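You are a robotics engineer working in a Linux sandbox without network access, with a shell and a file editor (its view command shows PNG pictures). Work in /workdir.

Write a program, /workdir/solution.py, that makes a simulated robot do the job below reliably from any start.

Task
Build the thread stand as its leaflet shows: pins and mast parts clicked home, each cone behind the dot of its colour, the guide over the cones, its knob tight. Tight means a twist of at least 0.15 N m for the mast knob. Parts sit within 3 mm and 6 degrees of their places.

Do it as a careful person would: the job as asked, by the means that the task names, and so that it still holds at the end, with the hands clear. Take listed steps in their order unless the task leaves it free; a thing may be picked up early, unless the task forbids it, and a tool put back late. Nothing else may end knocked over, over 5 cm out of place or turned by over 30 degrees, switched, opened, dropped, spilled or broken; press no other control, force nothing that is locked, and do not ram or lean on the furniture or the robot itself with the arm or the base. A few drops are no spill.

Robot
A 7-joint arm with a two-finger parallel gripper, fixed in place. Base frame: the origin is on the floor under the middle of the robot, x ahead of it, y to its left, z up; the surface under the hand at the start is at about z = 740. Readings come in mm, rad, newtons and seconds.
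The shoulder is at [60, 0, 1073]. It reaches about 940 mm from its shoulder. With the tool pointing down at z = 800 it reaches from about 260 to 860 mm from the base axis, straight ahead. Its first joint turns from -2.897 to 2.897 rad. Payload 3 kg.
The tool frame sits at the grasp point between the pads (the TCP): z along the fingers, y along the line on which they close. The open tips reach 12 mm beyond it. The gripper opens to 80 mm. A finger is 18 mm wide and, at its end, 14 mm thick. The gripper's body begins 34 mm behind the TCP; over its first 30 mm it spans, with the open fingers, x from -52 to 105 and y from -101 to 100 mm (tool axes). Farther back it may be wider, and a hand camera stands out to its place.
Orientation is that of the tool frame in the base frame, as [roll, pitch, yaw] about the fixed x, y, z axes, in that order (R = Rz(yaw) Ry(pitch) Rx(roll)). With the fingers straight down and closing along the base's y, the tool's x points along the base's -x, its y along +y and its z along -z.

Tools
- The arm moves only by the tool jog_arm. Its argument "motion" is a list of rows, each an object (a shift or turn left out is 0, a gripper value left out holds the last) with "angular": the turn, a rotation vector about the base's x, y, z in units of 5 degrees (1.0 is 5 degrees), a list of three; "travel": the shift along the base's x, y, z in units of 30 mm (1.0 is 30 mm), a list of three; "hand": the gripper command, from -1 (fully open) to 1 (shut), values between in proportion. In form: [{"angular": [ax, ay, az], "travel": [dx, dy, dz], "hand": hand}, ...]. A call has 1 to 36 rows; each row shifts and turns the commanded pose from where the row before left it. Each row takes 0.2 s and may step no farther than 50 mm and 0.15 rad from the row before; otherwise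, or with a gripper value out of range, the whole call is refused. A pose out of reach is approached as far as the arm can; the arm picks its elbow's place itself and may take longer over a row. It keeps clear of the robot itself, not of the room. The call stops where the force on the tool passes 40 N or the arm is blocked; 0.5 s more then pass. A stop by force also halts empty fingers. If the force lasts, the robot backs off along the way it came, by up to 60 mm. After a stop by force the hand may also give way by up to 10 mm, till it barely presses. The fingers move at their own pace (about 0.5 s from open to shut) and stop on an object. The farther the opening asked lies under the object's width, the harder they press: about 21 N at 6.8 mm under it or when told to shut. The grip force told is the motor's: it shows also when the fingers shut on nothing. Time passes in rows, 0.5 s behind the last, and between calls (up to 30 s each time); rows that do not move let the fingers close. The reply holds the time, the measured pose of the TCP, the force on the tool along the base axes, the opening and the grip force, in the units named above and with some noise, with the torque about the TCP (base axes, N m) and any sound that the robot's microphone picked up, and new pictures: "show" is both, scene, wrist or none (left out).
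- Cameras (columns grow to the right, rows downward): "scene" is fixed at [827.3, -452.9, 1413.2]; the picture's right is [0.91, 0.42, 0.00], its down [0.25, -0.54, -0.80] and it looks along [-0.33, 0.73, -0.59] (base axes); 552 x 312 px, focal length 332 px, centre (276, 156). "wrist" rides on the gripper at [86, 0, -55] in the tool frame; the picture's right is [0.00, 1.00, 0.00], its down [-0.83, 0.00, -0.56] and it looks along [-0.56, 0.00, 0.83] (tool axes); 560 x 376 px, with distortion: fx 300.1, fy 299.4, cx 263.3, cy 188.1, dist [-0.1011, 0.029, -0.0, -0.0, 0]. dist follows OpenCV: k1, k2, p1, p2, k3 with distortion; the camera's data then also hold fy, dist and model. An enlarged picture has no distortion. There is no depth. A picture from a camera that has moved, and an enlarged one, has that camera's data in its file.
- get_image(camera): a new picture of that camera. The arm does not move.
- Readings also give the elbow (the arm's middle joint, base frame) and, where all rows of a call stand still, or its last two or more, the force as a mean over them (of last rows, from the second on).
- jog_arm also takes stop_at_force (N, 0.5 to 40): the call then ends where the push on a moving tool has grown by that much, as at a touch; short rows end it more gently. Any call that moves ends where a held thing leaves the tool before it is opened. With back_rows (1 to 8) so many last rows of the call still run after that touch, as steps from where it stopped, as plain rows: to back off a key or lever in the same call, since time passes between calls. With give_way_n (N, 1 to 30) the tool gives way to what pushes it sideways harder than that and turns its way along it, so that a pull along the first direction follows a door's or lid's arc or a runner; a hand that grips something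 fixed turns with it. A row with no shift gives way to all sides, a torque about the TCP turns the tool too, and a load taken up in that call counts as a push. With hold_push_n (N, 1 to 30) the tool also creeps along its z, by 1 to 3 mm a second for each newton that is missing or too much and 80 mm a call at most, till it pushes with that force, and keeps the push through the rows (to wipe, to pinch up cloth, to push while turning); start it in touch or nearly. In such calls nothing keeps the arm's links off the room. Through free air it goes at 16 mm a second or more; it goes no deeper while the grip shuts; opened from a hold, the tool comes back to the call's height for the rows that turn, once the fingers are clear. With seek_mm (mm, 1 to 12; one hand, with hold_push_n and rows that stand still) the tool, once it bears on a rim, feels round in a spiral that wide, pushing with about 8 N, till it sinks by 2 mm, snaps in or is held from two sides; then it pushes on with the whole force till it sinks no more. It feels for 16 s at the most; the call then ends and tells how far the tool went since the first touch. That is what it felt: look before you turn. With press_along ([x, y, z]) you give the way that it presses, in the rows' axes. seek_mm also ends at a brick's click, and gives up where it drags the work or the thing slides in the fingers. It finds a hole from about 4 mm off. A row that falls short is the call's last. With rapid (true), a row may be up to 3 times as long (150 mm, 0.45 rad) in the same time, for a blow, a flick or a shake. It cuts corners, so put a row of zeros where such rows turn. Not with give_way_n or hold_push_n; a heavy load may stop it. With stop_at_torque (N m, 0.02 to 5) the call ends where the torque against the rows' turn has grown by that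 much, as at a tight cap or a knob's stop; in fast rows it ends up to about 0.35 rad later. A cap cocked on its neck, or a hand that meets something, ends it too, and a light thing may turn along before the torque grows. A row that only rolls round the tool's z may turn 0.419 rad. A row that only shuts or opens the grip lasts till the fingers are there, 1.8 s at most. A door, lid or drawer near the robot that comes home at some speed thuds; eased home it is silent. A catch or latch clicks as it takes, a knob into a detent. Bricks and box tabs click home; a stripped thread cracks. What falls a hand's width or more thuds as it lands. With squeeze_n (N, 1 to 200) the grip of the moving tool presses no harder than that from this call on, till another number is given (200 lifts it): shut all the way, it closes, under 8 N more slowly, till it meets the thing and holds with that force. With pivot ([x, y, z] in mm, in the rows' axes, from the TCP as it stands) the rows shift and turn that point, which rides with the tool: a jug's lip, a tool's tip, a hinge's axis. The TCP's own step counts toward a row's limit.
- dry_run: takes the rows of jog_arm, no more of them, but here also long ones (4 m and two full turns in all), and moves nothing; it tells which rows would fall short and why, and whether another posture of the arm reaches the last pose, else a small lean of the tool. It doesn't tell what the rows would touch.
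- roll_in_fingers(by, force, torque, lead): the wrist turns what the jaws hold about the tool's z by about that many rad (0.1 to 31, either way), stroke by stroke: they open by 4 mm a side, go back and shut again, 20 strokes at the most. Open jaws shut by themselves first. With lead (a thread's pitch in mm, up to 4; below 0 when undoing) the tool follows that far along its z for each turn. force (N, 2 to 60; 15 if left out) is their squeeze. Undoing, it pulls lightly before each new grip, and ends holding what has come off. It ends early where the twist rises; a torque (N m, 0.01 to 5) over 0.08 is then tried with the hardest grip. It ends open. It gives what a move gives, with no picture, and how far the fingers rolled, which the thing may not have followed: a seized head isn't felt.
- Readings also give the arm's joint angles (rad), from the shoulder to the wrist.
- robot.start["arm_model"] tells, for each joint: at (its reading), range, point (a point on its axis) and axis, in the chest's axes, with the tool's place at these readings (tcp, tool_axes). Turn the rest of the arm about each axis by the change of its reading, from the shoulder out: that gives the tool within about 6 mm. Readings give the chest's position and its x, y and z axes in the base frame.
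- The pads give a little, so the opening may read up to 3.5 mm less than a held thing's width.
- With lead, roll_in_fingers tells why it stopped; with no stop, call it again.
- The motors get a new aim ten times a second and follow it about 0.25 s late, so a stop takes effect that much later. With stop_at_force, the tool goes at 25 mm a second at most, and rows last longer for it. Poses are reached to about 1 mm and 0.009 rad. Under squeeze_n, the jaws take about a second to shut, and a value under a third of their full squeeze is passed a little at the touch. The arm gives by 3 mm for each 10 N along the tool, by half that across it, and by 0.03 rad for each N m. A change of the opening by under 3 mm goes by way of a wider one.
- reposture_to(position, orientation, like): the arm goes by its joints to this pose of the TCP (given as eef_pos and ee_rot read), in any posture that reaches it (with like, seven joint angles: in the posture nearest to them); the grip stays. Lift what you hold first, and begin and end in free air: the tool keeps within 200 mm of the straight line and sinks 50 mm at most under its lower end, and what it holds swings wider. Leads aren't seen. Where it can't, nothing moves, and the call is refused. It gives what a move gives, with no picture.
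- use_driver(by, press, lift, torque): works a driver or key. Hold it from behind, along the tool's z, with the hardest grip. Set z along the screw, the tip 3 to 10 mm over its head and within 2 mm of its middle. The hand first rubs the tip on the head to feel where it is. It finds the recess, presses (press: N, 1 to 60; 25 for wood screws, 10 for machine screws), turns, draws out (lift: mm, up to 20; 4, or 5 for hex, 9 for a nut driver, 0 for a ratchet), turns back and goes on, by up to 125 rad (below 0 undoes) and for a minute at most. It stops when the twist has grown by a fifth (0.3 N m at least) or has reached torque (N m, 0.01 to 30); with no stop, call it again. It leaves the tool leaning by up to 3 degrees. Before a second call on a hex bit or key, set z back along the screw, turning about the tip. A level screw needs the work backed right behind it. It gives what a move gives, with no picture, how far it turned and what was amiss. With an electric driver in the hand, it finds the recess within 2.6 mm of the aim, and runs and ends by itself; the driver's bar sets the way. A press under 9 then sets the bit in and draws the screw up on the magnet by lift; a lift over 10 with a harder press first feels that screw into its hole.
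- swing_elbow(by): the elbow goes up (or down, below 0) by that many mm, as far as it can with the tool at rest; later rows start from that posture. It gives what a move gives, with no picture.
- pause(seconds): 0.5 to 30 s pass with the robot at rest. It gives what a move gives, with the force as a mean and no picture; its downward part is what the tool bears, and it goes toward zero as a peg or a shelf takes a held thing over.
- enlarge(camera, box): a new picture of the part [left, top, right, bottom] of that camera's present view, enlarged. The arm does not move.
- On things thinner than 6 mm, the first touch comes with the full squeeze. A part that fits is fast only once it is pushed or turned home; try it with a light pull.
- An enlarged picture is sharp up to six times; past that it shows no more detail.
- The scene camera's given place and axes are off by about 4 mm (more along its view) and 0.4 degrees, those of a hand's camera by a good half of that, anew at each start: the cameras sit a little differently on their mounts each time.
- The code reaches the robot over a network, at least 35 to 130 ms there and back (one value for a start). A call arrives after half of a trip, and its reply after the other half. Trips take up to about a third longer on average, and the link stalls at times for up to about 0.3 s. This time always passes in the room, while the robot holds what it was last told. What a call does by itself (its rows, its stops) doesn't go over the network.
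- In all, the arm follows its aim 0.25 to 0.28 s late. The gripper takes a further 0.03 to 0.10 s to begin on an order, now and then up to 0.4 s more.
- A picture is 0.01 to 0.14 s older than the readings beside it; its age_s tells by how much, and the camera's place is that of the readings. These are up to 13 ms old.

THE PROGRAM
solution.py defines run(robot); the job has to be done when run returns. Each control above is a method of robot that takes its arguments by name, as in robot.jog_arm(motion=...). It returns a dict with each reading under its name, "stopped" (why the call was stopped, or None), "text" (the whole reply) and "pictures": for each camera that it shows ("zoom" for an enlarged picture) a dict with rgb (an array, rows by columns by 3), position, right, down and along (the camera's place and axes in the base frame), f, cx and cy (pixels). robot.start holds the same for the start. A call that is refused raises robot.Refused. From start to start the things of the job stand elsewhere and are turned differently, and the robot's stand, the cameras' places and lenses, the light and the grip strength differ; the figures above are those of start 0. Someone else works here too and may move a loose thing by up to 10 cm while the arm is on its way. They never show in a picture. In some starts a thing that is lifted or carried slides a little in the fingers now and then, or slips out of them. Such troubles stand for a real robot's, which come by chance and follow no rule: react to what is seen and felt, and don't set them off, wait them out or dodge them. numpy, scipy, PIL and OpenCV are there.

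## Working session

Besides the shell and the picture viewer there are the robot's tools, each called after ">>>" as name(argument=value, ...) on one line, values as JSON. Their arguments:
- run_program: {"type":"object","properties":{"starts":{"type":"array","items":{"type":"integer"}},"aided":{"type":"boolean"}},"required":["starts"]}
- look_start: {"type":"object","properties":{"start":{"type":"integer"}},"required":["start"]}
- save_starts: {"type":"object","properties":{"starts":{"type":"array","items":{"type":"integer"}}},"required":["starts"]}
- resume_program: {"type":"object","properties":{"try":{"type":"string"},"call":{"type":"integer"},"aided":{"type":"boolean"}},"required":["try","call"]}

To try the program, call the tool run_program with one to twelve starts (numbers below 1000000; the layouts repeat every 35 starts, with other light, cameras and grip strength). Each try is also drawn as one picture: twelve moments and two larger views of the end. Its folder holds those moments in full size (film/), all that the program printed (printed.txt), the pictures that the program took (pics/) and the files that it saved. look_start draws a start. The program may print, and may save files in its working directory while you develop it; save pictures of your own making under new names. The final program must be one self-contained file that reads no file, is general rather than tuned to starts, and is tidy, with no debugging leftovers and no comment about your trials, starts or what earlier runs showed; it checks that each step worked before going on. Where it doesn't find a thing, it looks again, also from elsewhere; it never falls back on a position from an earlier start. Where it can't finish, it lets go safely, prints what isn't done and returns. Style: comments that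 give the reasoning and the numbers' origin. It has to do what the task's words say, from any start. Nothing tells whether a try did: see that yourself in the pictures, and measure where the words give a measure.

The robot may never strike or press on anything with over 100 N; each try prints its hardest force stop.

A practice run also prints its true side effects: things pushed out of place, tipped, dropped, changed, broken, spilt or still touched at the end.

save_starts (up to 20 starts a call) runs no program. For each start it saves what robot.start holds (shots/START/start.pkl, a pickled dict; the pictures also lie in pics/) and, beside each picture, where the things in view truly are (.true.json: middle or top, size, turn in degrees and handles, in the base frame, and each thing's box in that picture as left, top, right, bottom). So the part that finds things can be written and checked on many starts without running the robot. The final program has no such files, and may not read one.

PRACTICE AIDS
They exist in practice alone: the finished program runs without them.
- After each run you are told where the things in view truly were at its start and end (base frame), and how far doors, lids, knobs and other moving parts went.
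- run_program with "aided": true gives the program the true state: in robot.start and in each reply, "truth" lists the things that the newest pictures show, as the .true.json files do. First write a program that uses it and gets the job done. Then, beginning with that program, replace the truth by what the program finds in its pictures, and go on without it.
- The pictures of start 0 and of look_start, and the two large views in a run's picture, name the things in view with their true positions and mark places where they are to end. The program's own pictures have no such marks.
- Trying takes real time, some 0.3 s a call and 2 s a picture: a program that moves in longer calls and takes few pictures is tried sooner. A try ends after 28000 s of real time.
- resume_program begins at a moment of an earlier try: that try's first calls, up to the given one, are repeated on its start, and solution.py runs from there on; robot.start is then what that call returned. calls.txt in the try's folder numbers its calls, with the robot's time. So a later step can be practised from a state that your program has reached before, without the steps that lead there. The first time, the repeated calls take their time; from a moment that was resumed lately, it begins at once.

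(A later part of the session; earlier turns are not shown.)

```bash
cd /workdir && cat src/c_view.py src/d_arm.py
```

```text
# Brightness and two hue channels; hue counts double, since shadows leave it alone.
CONTRAST = np.float32([[1 / 3, 1.4, -0.8], [1 / 3, 0, 1.6], [1 / 3, -1.4, -0.8]])


class Camera:
    """A picture's camera. mount: the correction of its place and its turn, in its own axes."""

    def __init__(self, picture, mount):
        self.picture = picture
        self.size = np.array(picture["rgb"].shape[1::-1])
        # The given centre counts from a pixel's corner, OpenCV from its middle.
        self.centre = np.array([picture["cx"], picture["cy"]]) - 0.5
        self.focal = np.array([picture["f"], picture.get("fy", picture["f"])])
        self.k1, self.k2 = picture.get("dist", (0, 0))[:2]
        u, _, v = np.linalg.svd(np.array([picture["right"], picture["down"], picture["along"]], float).T)
        self.given_axes = u @ v
        self.remount(mount)

    def remount(self, mount):
        self.eye = np.array(self.picture["position"]) + self.given_axes @ mount[:3]
        self.axes = self.given_axes @ Rotation.from_rotvec(mount[3:6]).as_matrix()

    def project(self, points):
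        q = (np.asarray(points, float) - self.eye) @ self.axes
        xy = q[..., :2] / np.maximum(q[..., 2:], 1)
        rr = np.minimum(xy[..., :1] ** 2 + xy[..., 1:] ** 2, 2)
        return xy * (1 + self.k1 * rr + self.k2 * rr * rr) * self.focal + self.centre

    def ray(self, pixels):
        xy = bent = (np.asarray(pixels, float) - self.centre) / self.focal
        for _ in range(8):
            rr = (xy * xy).sum(-1, keepdims=True)
            xy = bent / (1 + self.k1 * rr + self.k2 * rr * rr)
        return np.concatenate([xy, np.ones_like(xy[..., :1])], -1) @ self.axes.T

    def on_level(self, pixels, z):
        way = self.ray(pixels)
        return self.eye + way * (z - self.eye[2]) / np.minimum(way[..., 2:], -1e-3)

    def scale(self, point):
        """Pixels for each mm at this point."""
        return self.focal[0] / max((point - self.eye) @ self.axes[:, 2], 1)


class View(Camera):
    """A picture taken with the tool at a known pose, so that the fingers can be left out of it."""

    def __init__(self, picture, mount, tool=None, opening=80.0):
        super().__init__(picture, mount)
        self.rgb = np.asarray(picture["rgb"])
        # Edges count by their ratio, the same in light and shade; the offset keeps grain down.
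        self.lifted = self.rgb + np.float32(4 + 0.2 * self.rgb.mean())
        self.clear = np.ones(self.rgb.shape[:2], np.uint8)
        if tool is not None:
            for low, high in finger_boxes(opening):
                corners = carry(tool, lattice(*zip(np.subtract(low, 0.8), np.add(high, 0.8))))
                cv2.fillConvexPoly(self.clear, cv2.convexHull(self.project(corners).astype(np.int32)), 0)
        self.white = None    # the plate's colour in this camera
        self.screen = []     # things that may hide what is looked for
        self._fields = {}

    def within(self, frame):
        """The same picture, with its camera given in another frame and nothing in the way."""
        view = copy.copy(self)
        view.eye, view.axes = (self.eye - frame[:3, 3]) @ frame[:3, :3], frame[:3, :3].T @ self.axes
        view.screen = []
        return view

    def unexplained(self, things):
        """The same picture with the edges of these things blanked out, so that they can't pass for a new one."""
        view = copy.copy(self)
        marks = np.zeros_like(self.clear)
        for thing in things:
            pixels = self.outline(Shape(thing.shape.profile, thing.shape.boxes), thing.T)[1].round().astype(int)
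            marks[tuple(pixels[((pixels >= 0) & (pixels < self.size)).all(1)].T[::-1])] = 1
        view.clear, view._fields = self.clear & ~cv2.dilate(marks, np.ones((4, 4), np.uint8)), {}
        return view

    def plan_view(self, corner, count, pitch):
        """The picture laid onto the level plane through corner: colours and where they are valid."""
        grid = lattice(np.arange(count[0]), np.arange(count[1]), [0]).reshape(*count, 3) * pitch + corner
        pixels = self.project(grid)
        return self.sample(self.rgb, pixels).astype(np.float32), self.shows(pixels)

    @staticmethod
    def sample(image, pixels):
        flat = np.asarray(pixels, np.float32).reshape(-1, 2)
        count = len(flat)
        # remap takes maps of under 32767 a side only.
        grid = np.concatenate([flat, np.zeros((-count % 1024 + 1024 * (count == 0), 2), np.float32)])
        values = cv2.remap(image, grid.reshape(-1, 1024, 2), None, cv2.INTER_LINEAR)
        return values.reshape((-1,) + image.shape[2:])[:count].reshape(np.shape(pixels)[:-1] + image.shape[2:])

    def shows(self, pixels):
        return self.sample(self.clear, pixels) > 0

    def smooth(self, blur):
        if ("smooth", blur) not in self._fields:
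            self._fields["smooth", blur] = cv2.GaussianBlur(self.lifted, (0, 0), blur)
        return self._fields["smooth", blur]

    def tone(self, colours):
        """Against the plate's white, as logarithms: brightness, red over blue, green over both."""
        r, g, b = np.moveaxis(np.log((colours + 3.0) / (self.white + 3.0)), -1, 0)
        return (r + g + b) / 3, r - b, 2 * g - r - b

    def paint(self, name):
        """How well each pixel fits a colour class, 0 to 1.

        The limits lie between the parts and what is around them: wood and board are redder
        than white by 0.17 to 0.45, the mat is greener by 0.5, and thread is off by 0.8 or more.
        """
        if name not in self._fields:
            light, red, green = self.tone(cv2.GaussianBlur(self.rgb.astype(np.float32), (0, 0), 0.8))
            if name == "thread":
                margins = [(np.hypot(red, green) - 0.68) / 2]
            elif name == "brown":
                margins = [0.3 * red - green - 0.055, red - 0.12]
            elif name == "wood":
                margins = [0.055 - 0.3 * red + green, red - 0.12, (light + 0.7) / 2]
            elif name == "white":
                margins = [(light + 0.5) / 2, 0.11 - red, red + 0.3, 0.2 - np.abs(green)]
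            else:
                margins = [(-0.45 - light) / 2, np.interp(light, (-1.6, -1.1), (0.32, 0.14)) - red, red + 0.45,
                           0.22 - np.abs(green)]
            self._fields[name] = (np.clip(0.5 + np.min(margins, 0) / 0.08, 0, 1) * self.clear).astype(np.float32)
        return self._fields[name]

    def edge_field(self, blur):
        """Edge strength (0 to 1) times the edge's doubled direction, smeared by blur pixels."""
        blur = float(np.clip(round(blur * 2) / 2, 0.7, 12))
        if ("edges", blur) not in self._fields:
            fine = max(0.7, blur / 2)
            image = np.log(self.smooth(fine)) @ CONTRAST
            gx, gy = (cv2.Sobel(image, cv2.CV_32F, *way, scale=fine * 2.5 / 8) for way in ((1, 0), (0, 1)))
            field = np.dstack([(gx * gx - gy * gy).sum(2), 2 * (gx * gy).sum(2)])
            field /= np.linalg.norm(field, axis=2, keepdims=True) + 0.1 ** 2
            self._fields["edges", blur] = cv2.GaussianBlur(field * self.clear[..., None], (0, 0), blur * 0.8)
        return self._fields["edges", blur]

    def outline(self, shape, T):
        """The shape's visible edge points, their pixels and the edges' normals in the picture."""
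        points, ways = shape.edges(carry(np.linalg.inv(T), self.eye))
        pixels = self.project(carry(T, points))
        along = self.project(carry(T, points + 0.2 * ways)) - pixels
        keep = np.linalg.norm(along, axis=1) > 0.03 * self.scale(carry(T, shape.middle))
        return points[keep], pixels[keep], unit(along[keep])[:, ::-1] * (1, -1)

    def match(self, shape, T, reach):
        """For each edge point, the nearest strong edge in the picture within reach mm across it."""
        points, pixels, normals = self.outline(shape, T)
        keep = self.shows(pixels) & ~hidden(carry(T, points), self.eye, self.screen)
        points, pixels, normals = points[keep], pixels[keep], normals[keep]
        scale = self.scale(carry(T, shape.middle))
        blur = 0.7 if scale < 4 else 1.2
        span = max(reach * scale, 2.0)
        offsets = np.arange(-np.ceil(span * 2) - 2, np.ceil(span * 2) + 3) / 2
        line = pixels[:, None] + offsets[:, None] * normals[:, None]
        beside = normals[:, None, ::-1] * (1, -1) * max(1.0, 0.4 * scale)
        values = sum(self.sample(self.smooth(blur), line + k * beside) for k in (-1, 0, 1))
        # One divisor for each line: a logarithm would shift a blurred edge to its dark side.
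        values = values / (values.mean(1, keepdims=True) + 1) @ CONTRAST
        rise = np.linalg.norm(values[:, 2:] - values[:, :-2], axis=2) * 2.5 * blur * self.shows(line[:, 1:-1])
        left, mid, right = rise[:, :-2], rise[:, 1:-1], rise[:, 2:]
        worth = np.where((mid >= left) & (mid > right), np.sqrt(mid) * np.exp(-(offsets[2:-2] / span) ** 2), 0)
        at = np.arange(len(points)), worth.argmax(1)
        between = (left - right)[at] / np.minimum(2 * (left - 2 * mid + right)[at], -1e-6)
        found = pixels + (offsets[2:-2][at[1]] + np.clip(between, -0.5, 0.5) / 2)[:, None] * normals
        strength = np.where(worth[at] > 0, mid[at] ** 2 / (mid[at] ** 2 + 0.05 ** 2), 0)
        return points, found, normals, strength


def nudged(T, change, about):
    """The pose shifted by change[:3] and turned by change[3:] about the part's point `about`."""
    R = Rotation.from_rotvec(change[3:]).as_matrix()
    pivot = carry(T, about)
    return pose(pivot + change[:3] + R @ (T[:3, 3] - pivot), R @ T[:3, :3])


def refine(shape, T, views, slack, reach=(3, 2, 1.2, 0.7, 0.5), expected=None, about=None):
    """Fit a pose to the edges in the views; give it and the share of its edges that were found.

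    slack: how far the pose may plausibly be from the expected one, in mm along and degrees about
    the base axes. It decides only what the pictures leave open, such as the range of a thin pin.
    """
    about = shape.middle if about is None else about
    expected = T if expected is None else expected
    slack = np.r_[slack[:3], np.radians(slack[3:])]
    quality = 0.0
    for span in reach:
        matches = [(view, *view.match(shape, T, span)) for view in views]
        matches = [m for m in matches if len(m[1]) > 5]
        if not matches:
            return T, 0.0
        scales = np.concatenate([np.full(len(m[1]), m[0].scale(carry(T, shape.middle))) for m in matches])
        strength = np.concatenate([m[4] for m in matches])

        def misfit(U):
            return np.concatenate([((view.project(carry(U, points)) - found) * normals).sum(1)
                                   for view, points, found, normals, _ in matches]) / scales

        tolerance = np.maximum(0.4 * span, 0.5 / scales)
        for _ in range(3):
            error = misfit(T)
            slope = np.stack([(misfit(nudged(T, 1e-3 * e, about)) - error) / 1e-3 for e in np.eye(6)], 1)
            # All the edges together count as one measurement good to 0.03 mm.
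            weight = strength / (1 + (error / tolerance) ** 2) ** 2 / len(error) / 0.03 ** 2
            off = np.r_[carry(T, about) - carry(expected, about),
                        Rotation.from_matrix(T[:3, :3] @ expected[:3, :3].T).as_rotvec()]
            normal = slope.T @ (weight[:, None] * slope) + np.diag(slack ** -2.0)
            T = nudged(T, -np.linalg.solve(normal, slope.T @ (weight * error) + off / slack ** 2), about)
        # A handful of points fits anything.
        quality = np.sum(strength / (1 + (misfit(T) / np.maximum(0.35, 0.6 / scales)) ** 4)) / (len(strength) + 6)
    return T, quality


def search(shape, poses, shifts, views, blur=1.5, keep=4, floors=(), peaks=1):
    """The best few of all poses times all shifts, as (score, pose): by their edges, and their colour if any.

    With floors, each of these is first set down on what lies under it. peaks: how many places a pose may win.
    """
    ranked = []
    for T in poses:
        if floors:
            hull = carry(T, shape.hull) + shifts[:, None]
            shifts = shifts + Z * (ground(hull, floors) - hull[..., 2]).max(1, keepdims=True)
        fill = 1.0
        if shape.paint:
            cores = [view.project(carry(T, shape.core) + shifts[:, None]) for view in views]
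            fill = (sum(view.sample(view.paint(shape.paint), core).mean(1) for view, core in zip(views, cores))
                    / np.maximum(sum(view.shows(core).mean(1) for view, core in zip(views, cores)), 0.3))
            if fill.max() < 0.4:
                continue
        edges, seen = np.zeros((2, len(shifts)))
        for view in views:
            points, _, normals = view.outline(shape, T)
            if len(points):
                every = len(points) // 70 + 1
                pixels = view.project(carry(T, points[::every]) + shifts[:, None])
                nx, ny = normals[::every].T
                field = view.sample(view.edge_field(blur * view.scale(carry(T, shape.middle))), pixels)
                edges += np.einsum("spk,pk->s", field, np.c_[nx * nx - ny * ny, 2 * nx * ny]) / len(nx)
                seen += view.shows(pixels).mean(1)
        # What two views agree on counts for more than what one shows.
        score = fill * edges / (seen + 0.4)
        for _ in range(peaks):
            best = shifts[score.argmax()]
            ranked.append((score.max(), shifted(T, best)))
            score[np.linalg.norm(shifts - best, axis=1) < 2.5] = -1
    return sorted(ranked, key=lambda item: -item[0])[:keep]


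class Trouble(Exception):
    """A step went wrong in a way that looking again may mend."""


SHOULDER = np.array([60.0, 0.0, 1073.0])
FINGERS_DOWN = np.diag([-1.0, 1.0, -1.0])


def tool_axes(heading, lean=0.0):
    """Fingers down and the camera looking along the heading; a lean above 0 tips the fingers that way."""
    return turn(Z, heading) @ turn(Y, -lean) @ FINGERS_DOWN


def wrist_roll(T):
    """How far the hand is turned from facing away from the shoulder; the last joint allows -119 to 209."""
    level = swing(T[:3, 2], -Z) @ T[:3, :3]
    return wrap(bearing(-level[:, 0]) - bearing(T[:3, 3] - SHOULDER) - 45) + 45


def wrist_point(T):
    """Where forearm and wrist meet: by the arm model 207 behind the TCP and 88 off the tool's axis."""
    behind = T[:3, 3] - 207 * T[:3, 2]
    outward = unit((behind - SHOULDER) * (1, 1, 0))
    return behind - 88 * unit(outward - (outward @ T[:3, 2]) * T[:3, 2])


def reachable(T, spare=15.0):
    """The arm is straight with its wrist 719 from the shoulder, and folded at 230; spare: mm to keep in hand."""
    return (235 + spare < np.linalg.norm(wrist_point(T) - SHOULDER) < 719 - spare
            and abs(wrist_roll(T) - 45) < 162 - spare / 2)


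def between(A, B, step):
    """Poses from A to B, a row apart. The hand rolls the way that its last joint allows."""
    headings = [wrist_roll(T) + bearing(T[:3, 3] - SHOULDER) for T in (A, B)]
    leans = [Rotation.from_matrix(swing(-Z, T[:3, 2])).as_rotvec() for T in (A, B)]
    turning = np.hypot(np.radians(headings[1] - headings[0]), np.linalg.norm(leans[1] - leans[0]))
    count = int(max(np.linalg.norm(B[:3, 3] - A[:3, 3]) / step, turning / min(0.125, step / 100))) + 1
    return [pose(A[:3, 3] + s * (B[:3, 3] - A[:3, 3]),
                 Rotation.from_rotvec(leans[0] + s * (leans[1] - leans[0])).as_matrix()
                 @ tool_axes(headings[0] + s * (headings[1] - headings[0])))
            for s in np.arange(1, count + 1) / count]


class Arm:
    """The robot's controls, in poses."""

    def __init__(self, robot):
        self.robot = robot
        self.mount, self.white = np.zeros(6), None
        self.note(robot.start)
        self.first = self.T, robot.start["pictures"]["wrist"]
        self.at_rest = True

    def note(self, reply):
        self.reply = reply
        self.T = pose(reply["eef_pos"], Rotation.from_euler("xyz", reply["ee_rot"]).as_matrix())
        self.opening = reply["grip_width"]
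        return reply

    @property
    def place(self):
        return self.T[:3, 3]

    def jog(self, rows, **options):
        self.at_rest = False
        return self.note(self.robot.jog_arm(motion=rows, **options))

    def rest(self):
        """The arm creeps by up to 1 mm more after a move; pictures and fine moves wait for that."""
        if not self.at_rest:
            self.note(self.robot.pause(seconds=0.5))
            self.at_rest = True

    def follow(self, poses, opening=None, step=45.0, **options):
        """Go through the poses; give why the arm stopped early, if it did."""
        rows, last = [], self.T
        for goal in poses:
            # The arm follows 0.25 s late: still rows keep it from cutting the corner.
            rows += [{}, {}] if rows else []
            for T in between(last, goal, step):
                spin = Rotation.from_matrix(T[:3, :3] @ last[:3, :3].T).as_rotvec(degrees=True)
                rows.append({"travel": list((T[:3, 3] - last[:3, 3]) / 30), "angular": list(spin / 5)})
                last = T
        if opening is not None:
            rows[0]["hand"] = 1 - opening / 40
        for first in range(0, len(rows), 36):
            if self.jog(rows[first:first + 36], **options)["stopped"]:
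                return self.reply["stopped"]
        return None

    def move(self, *poses, **options):
        stopped = self.follow(poses, **options)
        if stopped:
            raise Trouble(stopped)

    def settle(self, T, within=0.6, point=np.zeros(3)):
        """Correct until a point riding with the tool is level with its place; each move errs by about 1 mm."""
        for _ in range(5):
            self.rest()
            off = carry(T, point) - carry(self.T, point)
            askew = Rotation.from_matrix(T[:3, :3] @ self.T[:3, :3].T).magnitude() > 0.012
            if np.linalg.norm(off[:2]) < within and abs(off[2]) < within + 0.7 and not askew:
                return
            if askew:
                self.move(T, step=20)
            else:
                self.move(shifted(self.T, off), step=20)

    def grip(self, opening):
        self.jog([{"hand": 1 - opening / 40}])

    def press(self, force, rows=10, **options):
        """Creep straight down until the tool pushes with that force; tell whether something snapped."""
        reply = self.jog([{}] * rows, hold_push_n=force, press_along=[0, 0, -1], **options)
        return "snap" in reply["text"]

    def camera(self, T=None):
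        """The hand camera as it is with the tool at T."""
        camera = Camera(self.first[1], self.mount)
        motion = (self.T if T is None else T) @ np.linalg.inv(self.first[0])
        camera.eye, camera.axes = carry(motion, camera.eye), motion[:3, :3] @ camera.axes
        return camera

    def look(self, points=None, screen=()):
        """A hand camera picture, enlarged (sharp up to six times) to just hold the points."""
        self.rest()
        if points is None:
            picture = self.robot.get_image(camera="wrist")["pictures"]["wrist"]
        else:
            camera = self.camera()
            pixels = np.clip(camera.project(points), 0, camera.size)
            low, high = pixels.min(0), pixels.max(0)
            half = camera.size / 2 * np.clip(((high - low) / camera.size).max(), 1 / 6, 1)
            middle = np.clip((low + high) / 2, half, camera.size - half)
            box = np.r_[middle - half, middle + half]
            picture = self.robot.enlarge(camera="wrist", box=[float(v) for v in box])["pictures"]["zoom"]
        view = View(picture, self.mount, self.T, self.opening)
        view.white, view.screen = self.white, list(screen)
        return view

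    def facing(self, target, heading, dip, distance):
        """The tool pose at which the camera looks at the target along a heading, dip degrees down."""
        T = pose(axes=tool_axes(heading, 55.8 - dip))   # the camera dips 55.8 with the fingers straight down
        camera = self.camera(T)
        return shifted(T, target - distance * camera.axes[:, 2] - camera.eye)


def around(shape, T, margin):
    """The corners of a part's box, with a margin."""
    return carry(T, lattice(*zip(shape.low - margin, shape.high + margin)))
```

```bash
cd /workdir && cat src/e_plate.py src/f_world.py src/g_find.py src/h_plan.py
```

```text
def find_plate(view):
    """The plate's pose by its row of four dots with the row of four holes behind it, or None."""
    middle = view.on_level(view.size / 2, PLATE_TOP)
    corner = middle - (450, 450, 0)
    image, valid = view.plan_view(corner, (900, 900), 1.0)
    # A closing a little wider than a dot paints dots and holes over with the plate's white.
    ground = cv2.morphologyEx(image, cv2.MORPH_CLOSE, cv2.getStructuringElement(cv2.MORPH_ELLIPSE, (21, 21)))
    marks = (((image + 8) / (ground + 8)).min(2) < 0.76) & valid
    _, _, stats, centres = cv2.connectedComponentsWithStats(marks.astype(np.uint8))
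    # Holes (71 mm2) and dots (154 mm2) are round spots; blur may widen or thin them.
    area, extent = stats[:, cv2.CC_STAT_AREA], stats[:, 2:4].max(1)
    spots = np.c_[centres[:, ::-1], 0 * area][(area > 25) & (area < 330) & (extent ** 2 < 2.4 * area)] + corner
    pattern = np.array([(x, y, 0) for y in (DOT_ROW, 0) for x in PIN_PLACES] + [(0, MAST_ROW, 0)], float)
    guesses = []
    for a, b in np.argwhere(np.abs(np.linalg.norm(spots[:, None] - spots, axis=2) - 198) < 6):
        axes = turn(Z, bearing(spots[b] - spots[a]))
        T = pose((spots[a] + spots[b]) / 2 - DOT_ROW * axes[:, 1], axes)
        hits = np.linalg.norm(carry(T, pattern)[:, None] - spots, axis=2).min(1) < 4
        if hits.sum() >= 6:
            guesses.append(refine(PLATE, T, [view], (10, 10, 3, 0.1, 0.1, 5)))
    T, quality = max(guesses, key=lambda guess: guess[1], default=(None, 0))
    return T if quality > 0.55 else None


def calibrate(views, plate):
    """The camera's mount and the plate's pose that fit pictures of the plate from several sides."""
    mount = np.zeros(6)
    # The task puts the camera about 2.5 mm and 0.25 degrees off; the plate lies level.
    slack = np.r_[[3.0] * 3, [0.005] * 3, [20.0] * 3, [0.003, 0.003, 0.2]]
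    poses = [refine(PLATE, search(PLATE, [plate], lattice(*[np.arange(-10, 11.0)] * 2, [0]), [view])[0][1],
                    [view], (5, 5, 3, 1, 1, 2))[0] for view in views]
    for reach in (1.0, 1.0, 0.7, 0.5):
        matches = [(view, *view.match(PLATE, T, reach)) for view, T in zip(views, poses)]

        def misfit(change):
            T = nudged(plate, change[6:], np.zeros(3))
            errors = [(change + np.r_[mount, np.zeros(6)]) / slack * 0.5]
            for view, points, found, normals, strength in matches:
                view.remount(mount + change[:6])
                error = ((view.project(carry(T, points)) - found) * normals).sum(1) / view.scale(T[:3, 3])
                errors.append(error * np.sqrt(strength))
            return np.concatenate(errors)

        change = least_squares(misfit, np.zeros(12), loss="soft_l1", f_scale=0.4, x_scale=slack).x
        misfit(change)
        mount, plate = mount + change[:6], nudged(plate, change[6:], np.zeros(3))
        poses = [plate] * len(views)
    return mount, plate


def colours(points, views):
    """The middle colour at these points over all views that show them."""
    seen = [view.sample(view.rgb, view.project(points))[view.shows(view.project(points))] for view in views]
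    return np.median(np.vstack(seen), 0)


def find_board(plate, views):
    """The board lies under the plate and square to it, where brown inside its rim meets wood outside."""
    guess = shifted(plate, Z * (BOARD_TOP - plate[2, 3]))
    rim = BOARD.creases[BOARD.creases[:, 2] == 0]
    outward = np.sign(rim[:, :3]) * (1 - np.abs(rim[:, 3:])) * (3, 3, 0)
    shifts = lattice(np.arange(-120, 121, 3.0), np.arange(-75, 76, 3.0), [0])
    score = np.zeros(len(shifts))
    for view in views:
        inner, outer = (view.project(carry(guess, rim[:, :3] + k * outward + shifts[:, None])) for k in (-1, 1))
        brown = view.paint("brown")
        score += ((view.sample(brown, inner) - view.sample(brown, outer)) * view.shows(inner) * view.shows(outer)).sum(1)
    return refine(BOARD, guess @ pose(shifts[score.argmax()]), views, (3, 3, 0.1, 0.01, 0.01, 1), reach=(2, 2))[0]


def find_rack(rack, board, views, known):
    """A pale rack stands on the board and along it, where nothing else does; None if it doesn't show."""
    places = lattice(*[np.arange(a, b, 2.5) for a, b in zip(BOARD.low - rack.low, BOARD.high - rack.high)][:2], [0])
    shifts = places @ board[:3, :3].T
    cores = carry(board, rack.core) + shifts[:, None]
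    shifts = shifts[np.min([thing.distance(cores) for thing in known], (0, 2)) > 5]
    T, quality = max((refine(rack, guess, views, (3, 3, 0.1, 0.01, 0.01, 1), reach=(4, 3, 1.5, 1))
                      for _, guess in search(rack, [board], shifts, views, keep=8, peaks=8)),
                     key=lambda fit: fit[1], default=(None, 0))
    return T if quality > 0.3 else None


def find_leaflet(plate, views):
    """The leaflet stands behind the plate and faces it."""
    poses = [pose(carry(plate, (0, 200, BENCH + 3 - plate[2, 3])), plate[:3, :3] @ turn(Z, yaw) @ turn(X, -LEAFLET_LEAN))
             for yaw in np.arange(-24, 25, 2)]
    shifts = lattice(np.arange(-180, 181, 6.0), np.arange(-90, 121, 6.0), [0]) @ plate[:3, :3].T
    return max((refine(LEAFLET, T, views, (9, 9, 0.1, 0.1, 0.1, 3), reach=(6, 4, 3, 2))
                for _, T in search(LEAFLET, poses, shifts, views, blur=4, keep=3)), key=lambda fit: fit[1])[0]


def hue(points, views):
    _, red, green = views[0].tone(colours(points, views))
    return bearing((red, green))


class Thing:
    """A shape at a pose. doubt: how far off that pose may be."""

    def __init__(self, shape, T, doubt=0.0):
        self.shape, self.T, self.doubt = shape, T, doubt
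        self.hue = None    # of a cone's thread

    @property
    def middle(self):
        return carry(self.T, self.shape.middle)

    def meets(self, low, high):
        """Whether its bounding box reaches into that one."""
        half = np.abs(self.T[:3, :3]) @ (self.shape.high - self.shape.low) / 2
        return bool((self.middle + half > low).all() and (self.middle - half < high).all())

    def distance(self, points):
        return self.shape.distance((points - self.T[:3, 3]) @ self.T[:3, :3])


def block(T, low, high, doubt=0.0):
    return Thing(Shape(boxes=[(low, high)], edged=False), T, doubt)


# The hand's body, the plug and the camera on it, and the wrist: low corner, high corner, room to keep.
HAND = [((-33, -102, -100), (33, 102, -34), 4), ((-53, -35, -110), (-33, 35, -45), 5),
        ((33, -32, -110), (107, 32, -44), 6), ((-60, -60, -260), (60, 60, -100), 15)]
HAND_SKIN = np.vstack([np.insert(box_skin(low, high, 9 + room / 2), 3, room, 1) for low, high, room in HAND])


def hand_skin(opening, load=None):
    """Points on the hand and on what it holds, in the tool frame, each with the room that it needs."""
    points = [box_skin(low, high, 5) for low, high in finger_boxes(opening)]
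    if load is not None:
        points.append(carry(load.T, load.shape.skin()))
    return np.vstack([np.insert(np.vstack(points), 3, 1.0, 1), HAND_SKIN])


def rooms(T, skin, things):
    """For each thing, how much more room than it needs the hand has with the tool at T, up to 20."""
    points = carry(T, skin[:, :3])
    low, high = points.min(0) - 40, points.max(0) + 40
    return np.array([min(20, (thing.distance(points) - skin[:, 3]).min() - thing.doubt) if thing.meets(low, high)
                     else 20 for thing in things])


def room(T, skin, things):
    return rooms(T, skin, things).min(initial=20)


def route(start, goal, skin, things):
    """Poses that lead to the goal: straight if that is free, else over the top at the lowest free height."""
    ends = [(T[:3, 3], rooms(T, skin, things) - 1) for T in (start, goal)]

    def free(A, B, upright):
        for T in between(A, B, 15):
            # The hand may be close to a thing at either end; on its way it gains room, up to 12.
            need = np.min([np.minimum(at_end, 1) if upright else at_end + 0.2 * np.linalg.norm(T[:3, 3] - end)
                           for end, at_end in ends], 0)
            if not reachable(T, 3) or (rooms(T, skin, things) < np.minimum(need, 12)).any():
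                return False
        return True

    if free(start, goal, False):
        return [goal]
    top = max(start[2, 3], goal[2, 3])
    for z in np.arange(top, max(top + 70, 1200), 25):
        up, over = (shifted(T, Z * (z - T[2, 3])) for T in (start, goal))
        if free(up, over, False) and free(start, up, True) and free(over, goal, True):
            return [up, over, goal]
    return None


def hidden(points, eye, things):
    """Which of the points the things hide from the eye."""
    covered = np.zeros(len(points), bool)
    if len(points):
        rays = points + np.r_[1.5:180:4, 190:300:20][:, None, None] * unit(eye - points)
        low, high = rays[[0, -1]].min((0, 1)), rays[[0, -1]].max((0, 1))
        for thing in things:
            if thing.meets(low, high):
                covered |= (thing.distance(rays) < -0.3).any(0)
    return covered


CONVINCING = 0.42   # real parts show over half of their edges, chance likenesses under a third


def ground(points, floors):
    """The height of what lies under the points: bench, board or plate."""
    height = np.full(points.shape[:-1], BENCH)
    for floor in floors:
        local = carry(np.linalg.inv(floor.T), points)[..., :2]
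        height[box_distance(local, floor.shape.low[:2], floor.shape.high[:2]) < 0] = floor.T[2, 3]
    return height


def leanings(part, T, floors):
    """A small part may lie half on an edge of the board, which is 9 thick: the tilts that this allows at T."""
    if part not in (CAP, HOLDER, KNOB):
        return []
    downhill = lattice((-1, 0, 1), (-1, 0, 1), [0]) @ floors[-1].T[:3, :3].T
    heights = ground(T[:3, 3] + downhill * (part.high[0] + 15), floors)
    slope = -(heights - heights.mean()) @ downhill
    if np.ptp(heights) < 1:
        return []
    return [turn(np.cross(Z, way), np.degrees(np.arcsin(9 / (share * part.high[0]))))
            for way in downhill if way.any() and angle(way, slope) < 50 for share in (1.0, 1.35, 2.0)]


def rests(part, axes, toppled):
    """The ways in which a part may rest on level ground."""
    if toppled:
        # In steps that move its ends by about 4 mm.
        yaws = np.linspace(0, 360, 4 * int(0.2 * part.size), endpoint=False)
        ways = [turn(Z, yaw) @ turn(X, tilt) for tilt in part.lies for yaw in (yaws if tilt < 180 else [0])]
    elif part is GUIDE:
        ways = [turn(Z, yaw) for yaw in range(0, 360, 5)]
    else:
        ways = [turn(Z, yaw) for yaw in range(0, 90, 30 if part.sides else 90)]
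    return [axes @ R for R in ways]


def centred(part, middle, ways):
    return [pose(middle - R @ part.middle, R) for R in ways]


def coloured(part, T, views):
    """The share of the part's body that has its colour, over the views that show it."""
    core = carry(T, part.core)
    shares = [[]]
    for view in views:
        pixels = view.project(core)
        pixels = pixels[view.shows(pixels) & ~hidden(core, view.eye, view.screen)]
        shares.append(view.sample(view.paint(part.paint), pixels) if part.paint else np.ones(len(pixels)))
    shares = np.concatenate(shares)
    return shares.mean() if len(shares) > 8 else 0.0


def discover(part, views, spots, floors, known, count, toppled=False):
    """Up to count parts of a kind that the views show around the spots (30 mm apart) and that aren't known yet."""
    ways = rests(part, floors[-1].T[:3, :3], toppled)
    cell = lattice(*[np.linspace(-15, 15, 7 if part is GUIDE else 11)] * 2, [0])
    if not part.paint:
        views = [view.unexplained([thing for thing in known if thing is not floors[0]]) for view in views]
    guesses = []
    for spot in spots if ways and count > 0 else ():
        middles = spot + cell
        middles[:, 2] = ground(middles, floors) + (carry(pose(axes=ways[0]), part.middle - part.hull)[:, 2]).max()
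        near = [view for view in views if view.shows(view.project(middles)).mean() > 0.5]
        fills = [view.sample(view.paint(part.paint), view.project(middles)) if part.paint else np.ones(1)
                 for view in near]
        # The plate is as white as the guide, and too small to hold it unseen.
        if not near or np.max(fills) < 0.6 or part is GUIDE and middles[:, 2].max() > PLATE_TOP:
            continue
        free = [k for k, view in enumerate(near) if not hidden(middles[::10], view.eye, known).all()]
        if free and np.mean([fills[k] for k in free], 0).max() > 0.5:
            poses = centred(part, spot, ways + ([] if toppled else leanings(part, pose(spot), floors)))
            guesses += search(part, poses, cell, [near[k] for k in free], keep=1, floors=floors)

    def vacant(T, things):
        # Core points lie 3 mm inside the part, so they can't be right next to another thing.
        return all((thing.distance(carry(T, part.core)) < 2).mean() < 0.25 for thing in things)

    for view in views:
        view.screen = known
    tried, fits = [], []
    for _, T in sorted(guesses, key=lambda guess: -guess[0]):
        guess = Thing(part, T)
        if len(tried) < 2 * count + 5 and vacant(T, known) and all(np.linalg.norm(guess.middle - p) > 7 for p in tried):
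            tried.append(guess.middle)
            near = [view for view in views if view.shows(view.project(carry(T, part.core))).mean() > 0.3]
            fits.append(locate(guess, near, floors, span=4))
    things = []
    for T, quality in sorted(fits, key=lambda fit: -fit[1]):
        if len(things) < count and quality > CONVINCING and vacant(T, known + things):
            things.append(Thing(part, T, 2.0))
    return things


def locate(thing, views, floors=(), span=6.0):
    """A part's exact pose within span of where it is thought to be, and how well that fits the views.

    A picture says little about range, so a pose that rests level on the floors (or, without any, keeps
    its height) is preferred to a freely fitted one, which has to fit clearly better.
    """
    part, T = thing.shape, thing.T
    tilt = angle(T[:3, 2], Z)
    rest = min([0] + part.lies, key=lambda rest: abs(rest - tilt))
    level = swing(T[:3, 2], turn(Z, bearing(T[:3, 2])) @ turn(Y, rest) @ Z) @ T[:3, :3]
    if rest == 0 and part in (PIN, MAST, EXTENSION):
        floors = ()    # a rack or the stand holds it
    steps = np.arange(-span, span + 0.1, 1.0)
    shifts = lattice(steps, steps, [0])

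    def fits(guesses, slack):
        return [refine(part, guess, views, slack, reach=(2, 1.5, 1, 0.7, 0.5)) for guess in guesses]

    def best_places(ways, **options):
        return [guess for _, guess in search(part, centred(part, thing.middle, ways), shifts, views,
                                             blur=0.8, floors=floors, **options)]

    # Thin steel looks much the same anywhere along the line of sight, so several places are tried.
    guesses = best_places([level], peaks=1 if part.paint else 3) + ([] if floors else centred(part, thing.middle, [level]))
    best = max(fits(guesses, (4, 4, 0.01, 0.01, 0.01, 10)), key=lambda fit: fit[1], default=(T, 0.0))
    if floors:
        guesses = [T, best[0]] + (best_places(leanings(part, T, floors), keep=2) if rest == 0 else [])
        aslant = max(fits(guesses, (4, 4, 2, 10, 10, 10)), key=lambda fit: fit[1])
        if aslant[1] > best[1] + 0.07:
            best = aslant
    return best[0], best[1] * (coloured(part, best[0], views) > 0.5)


def held(load, tool, views):
    """Where a part now sits in the fingers, in the tool frame, or None if it doesn't show there.

    The flat pads centre it and keep its axis in their plane. In that plane it can swing, and slide along
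    its axis or under its weight. A shift along the camera's line of sight wouldn't show, so none is fitted.
    """
    part = load.shape
    axis = unit(load.T[:3, 2] * (1, 0, 1))
    frame = pose(carry(load.T, part.grip) * (1, 0, 1), np.c_[np.cross(Y, axis), Y, axis])
    spin = bearing(frame[:3, :3].T @ load.T[:3, 0])
    R = turn(Z, spin - wrap(spin, 90))
    expected = pose(-R @ part.grip, R)
    views = [view.within(tool @ frame) for view in views]
    down = unit(-(tool @ frame)[2, :3] * (1, 0, 1))
    slides = np.vstack([np.outer(np.arange(-8, 5), Z), np.outer(np.arange(1, 17), down)])
    swings = [nudged(expected, np.radians([0, 0, 0, 0, by, 0]), part.grip) for by in range(-48, 49, 2)]
    best = refine(part, expected, views, (0.01, 0.3, 2, 0.3, 0.3, 1), reach=(1.5, 1, 0.7, 0.5), about=part.grip)
    for poses, swing_slack, margin in (([expected], 0.3, 0.05), (swings, 3, 0.12)):
        for _, T in search(part, poses, slides, views, blur=0.8, keep=2, peaks=2):
            fit = refine(part, T, views, (0.01, 0.3, 2, 0.3, swing_slack, 1), reach=(1.5, 1, 0.7, 0.5), about=part.grip)
            if fit[1] > best[1] + margin:
                best = fit
    return frame @ best[0] if best[1] > 0.3 else None


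class Seat:
    """Where a part belongs.

    on: the thing that takes it; offset: its final place in that thing's frame; depth: how far above that
    it first meets the thing; push: the force that seats it; fall: how far it may slide by itself, down a pin.
    """

    def __init__(self, on, offset, depth, push=0.0, fall=0.0, axes=np.eye(3)):
        self.on, self.offset, self.depth, self.push, self.fall = on, pose(offset, axes), depth, push, fall

    @property
    def T(self):
        return self.on.T @ self.offset


def spins(part):
    return range(0, 360, 360 // part.sides if part.sides else 15)


def grasps(thing, floors):
    """Tool poses that take a part, each as (cost, pose, spin and pitch on the part); upright and deep is cheap."""
    part = thing.shape
    tips = lattice((-9, 0, 9), np.outer((1, -1), part.width / 2 + np.array([0, 10, 21])).ravel(), [12])
    line = carry(thing.T, lattice([part.grip[0]], [part.grip[1]], np.arange(0.5, part.height)))
    for spin in (90, 270) if part is GUIDE else spins(part):
        for pitch in range(-60, 61, 5):
            R = thing.T[:3, :3] @ tool_axes(spin, pitch)
            tilt, sideways = angle(R[:, 2], -Z), abs(90 - angle(R[:, 1], Z))
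            if tilt > 62 or sideways > 25:
                continue
            # The hand pitches about the lower half of its pads, and rises till its tips clear the ground.
            T = pose(carry(thing.T, part.grip - 6 * Z) - 6 * R[:, 2], R)
            around_tips = carry(T, tips)[:, None] + lattice((-2, 2), (-2, 2), [0])
            T = shifted(T, Z * max(0.0, (ground(around_tips, floors) + 2.0 - around_tips[..., 2]).max()))
            on_pad = carry(np.linalg.inv(T), line)
            contact = ((np.abs(on_pad[:, 0]) < 9) & (np.abs(on_pad[:, 2] - 1.5) < 10.5)).sum()
            if contact >= 5 and reachable(T):
                yield 0.6 * abs(pitch) + 0.5 * tilt + sideways + 4 * max(0, 10 - contact), T, spin, pitch


def plan_release(load, seat, things, roll):
    """The best (cost, tool pose) at which to let go of the load at its seat, or None."""
    part = load.shape
    skin = hand_skin(part.width + 10)
    options = []
    for spin in spins(part):
        T = seat.T @ pose(axes=turn(Z, spin)) @ np.linalg.inv(load.T)
        if reachable(T) and reachable(shifted(T, Z * (seat.depth + 40))):
            # Room to roll either way is worth more than a short way; the knob needs it for its strokes.
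            options.append((0.02 * abs(wrist_roll(T) - roll) + 0.2 * max(0, abs(wrist_roll(T) - 45) - 110), T))
    best = None
    for cost, T in sorted(options, key=lambda option: option[0]):
        if best and cost >= best[0]:
            break
        for fall in np.arange(0, seat.fall + 1, 3.0):
            spare = room(shifted(T, Z * fall), skin, things)
            if spare >= 0:
                if all(room(shifted(T, Z * up), skin, things) >= 0 for up in np.arange(fall + 15, seat.depth + 40, 15)):
                    total = cost + 0.3 * fall + (0 if seat.fall > 5 else max(0, 4 - spare))
                    if not best or total < best[0]:
                        best = total, shifted(T, Z * fall)
                break
    return best


APPROACH = 55.0   # the hand's last look is from this far back along its fingers


def backed(T, by=APPROACH):
    return shifted(T, -by * T[:3, 2])


def plan_grasp(thing, seat, floors, others, roll, avoid=()):
    """The best (tool pose, opening) to take a part so that it can then be put on its seat, or None.

    avoid: tool poses that have failed.
    """
    part = thing.shape
    exact = [Thing(part, thing.T)] + floors
    releases, best = {}, None
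    options = [(cost + 0.03 * abs(wrist_roll(T) - roll) + 30 * any(np.abs(T - bad)[:3, :3].max() < 0.3 for bad in avoid),
                T, spin, pitch) for cost, T, spin, pitch in grasps(thing, floors)]
    for cost, T, spin, pitch in sorted(options, key=lambda option: option[0]):
        if best and cost >= best[0]:
            break
        if part is KNOB and seat.push and pitch or not reachable(backed(T)) or not reachable(shifted(T, 40 * Z)):
            continue
        for gap, penalty in ((14, 0), (8, 8)):
            skin = hand_skin(part.width + gap)
            way = [backed(T, by) for by in (0, 15, 35, APPROACH)] + [shifted(T, Z * up) for up in (20, 40)]
            if room(T, skin, exact) < 0 or room(T, skin, others) < 0:
                continue
            spare = min(room(U, skin, others) for U in way)
            key = (spin if part is GUIDE else 0, pitch)
            if spare >= 0 and key not in releases:
                releases[key] = plan_release(Thing(part, np.linalg.inv(T) @ thing.T), seat, floors + others, roll)
            if spare >= 0 and releases[key]:
                total = cost + penalty + 2.5 * max(0, 8 - spare) + releases[key][0]
                if not best or total < best[0]:
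                    best = total, T, part.width + gap
    return best and best[1:]
```

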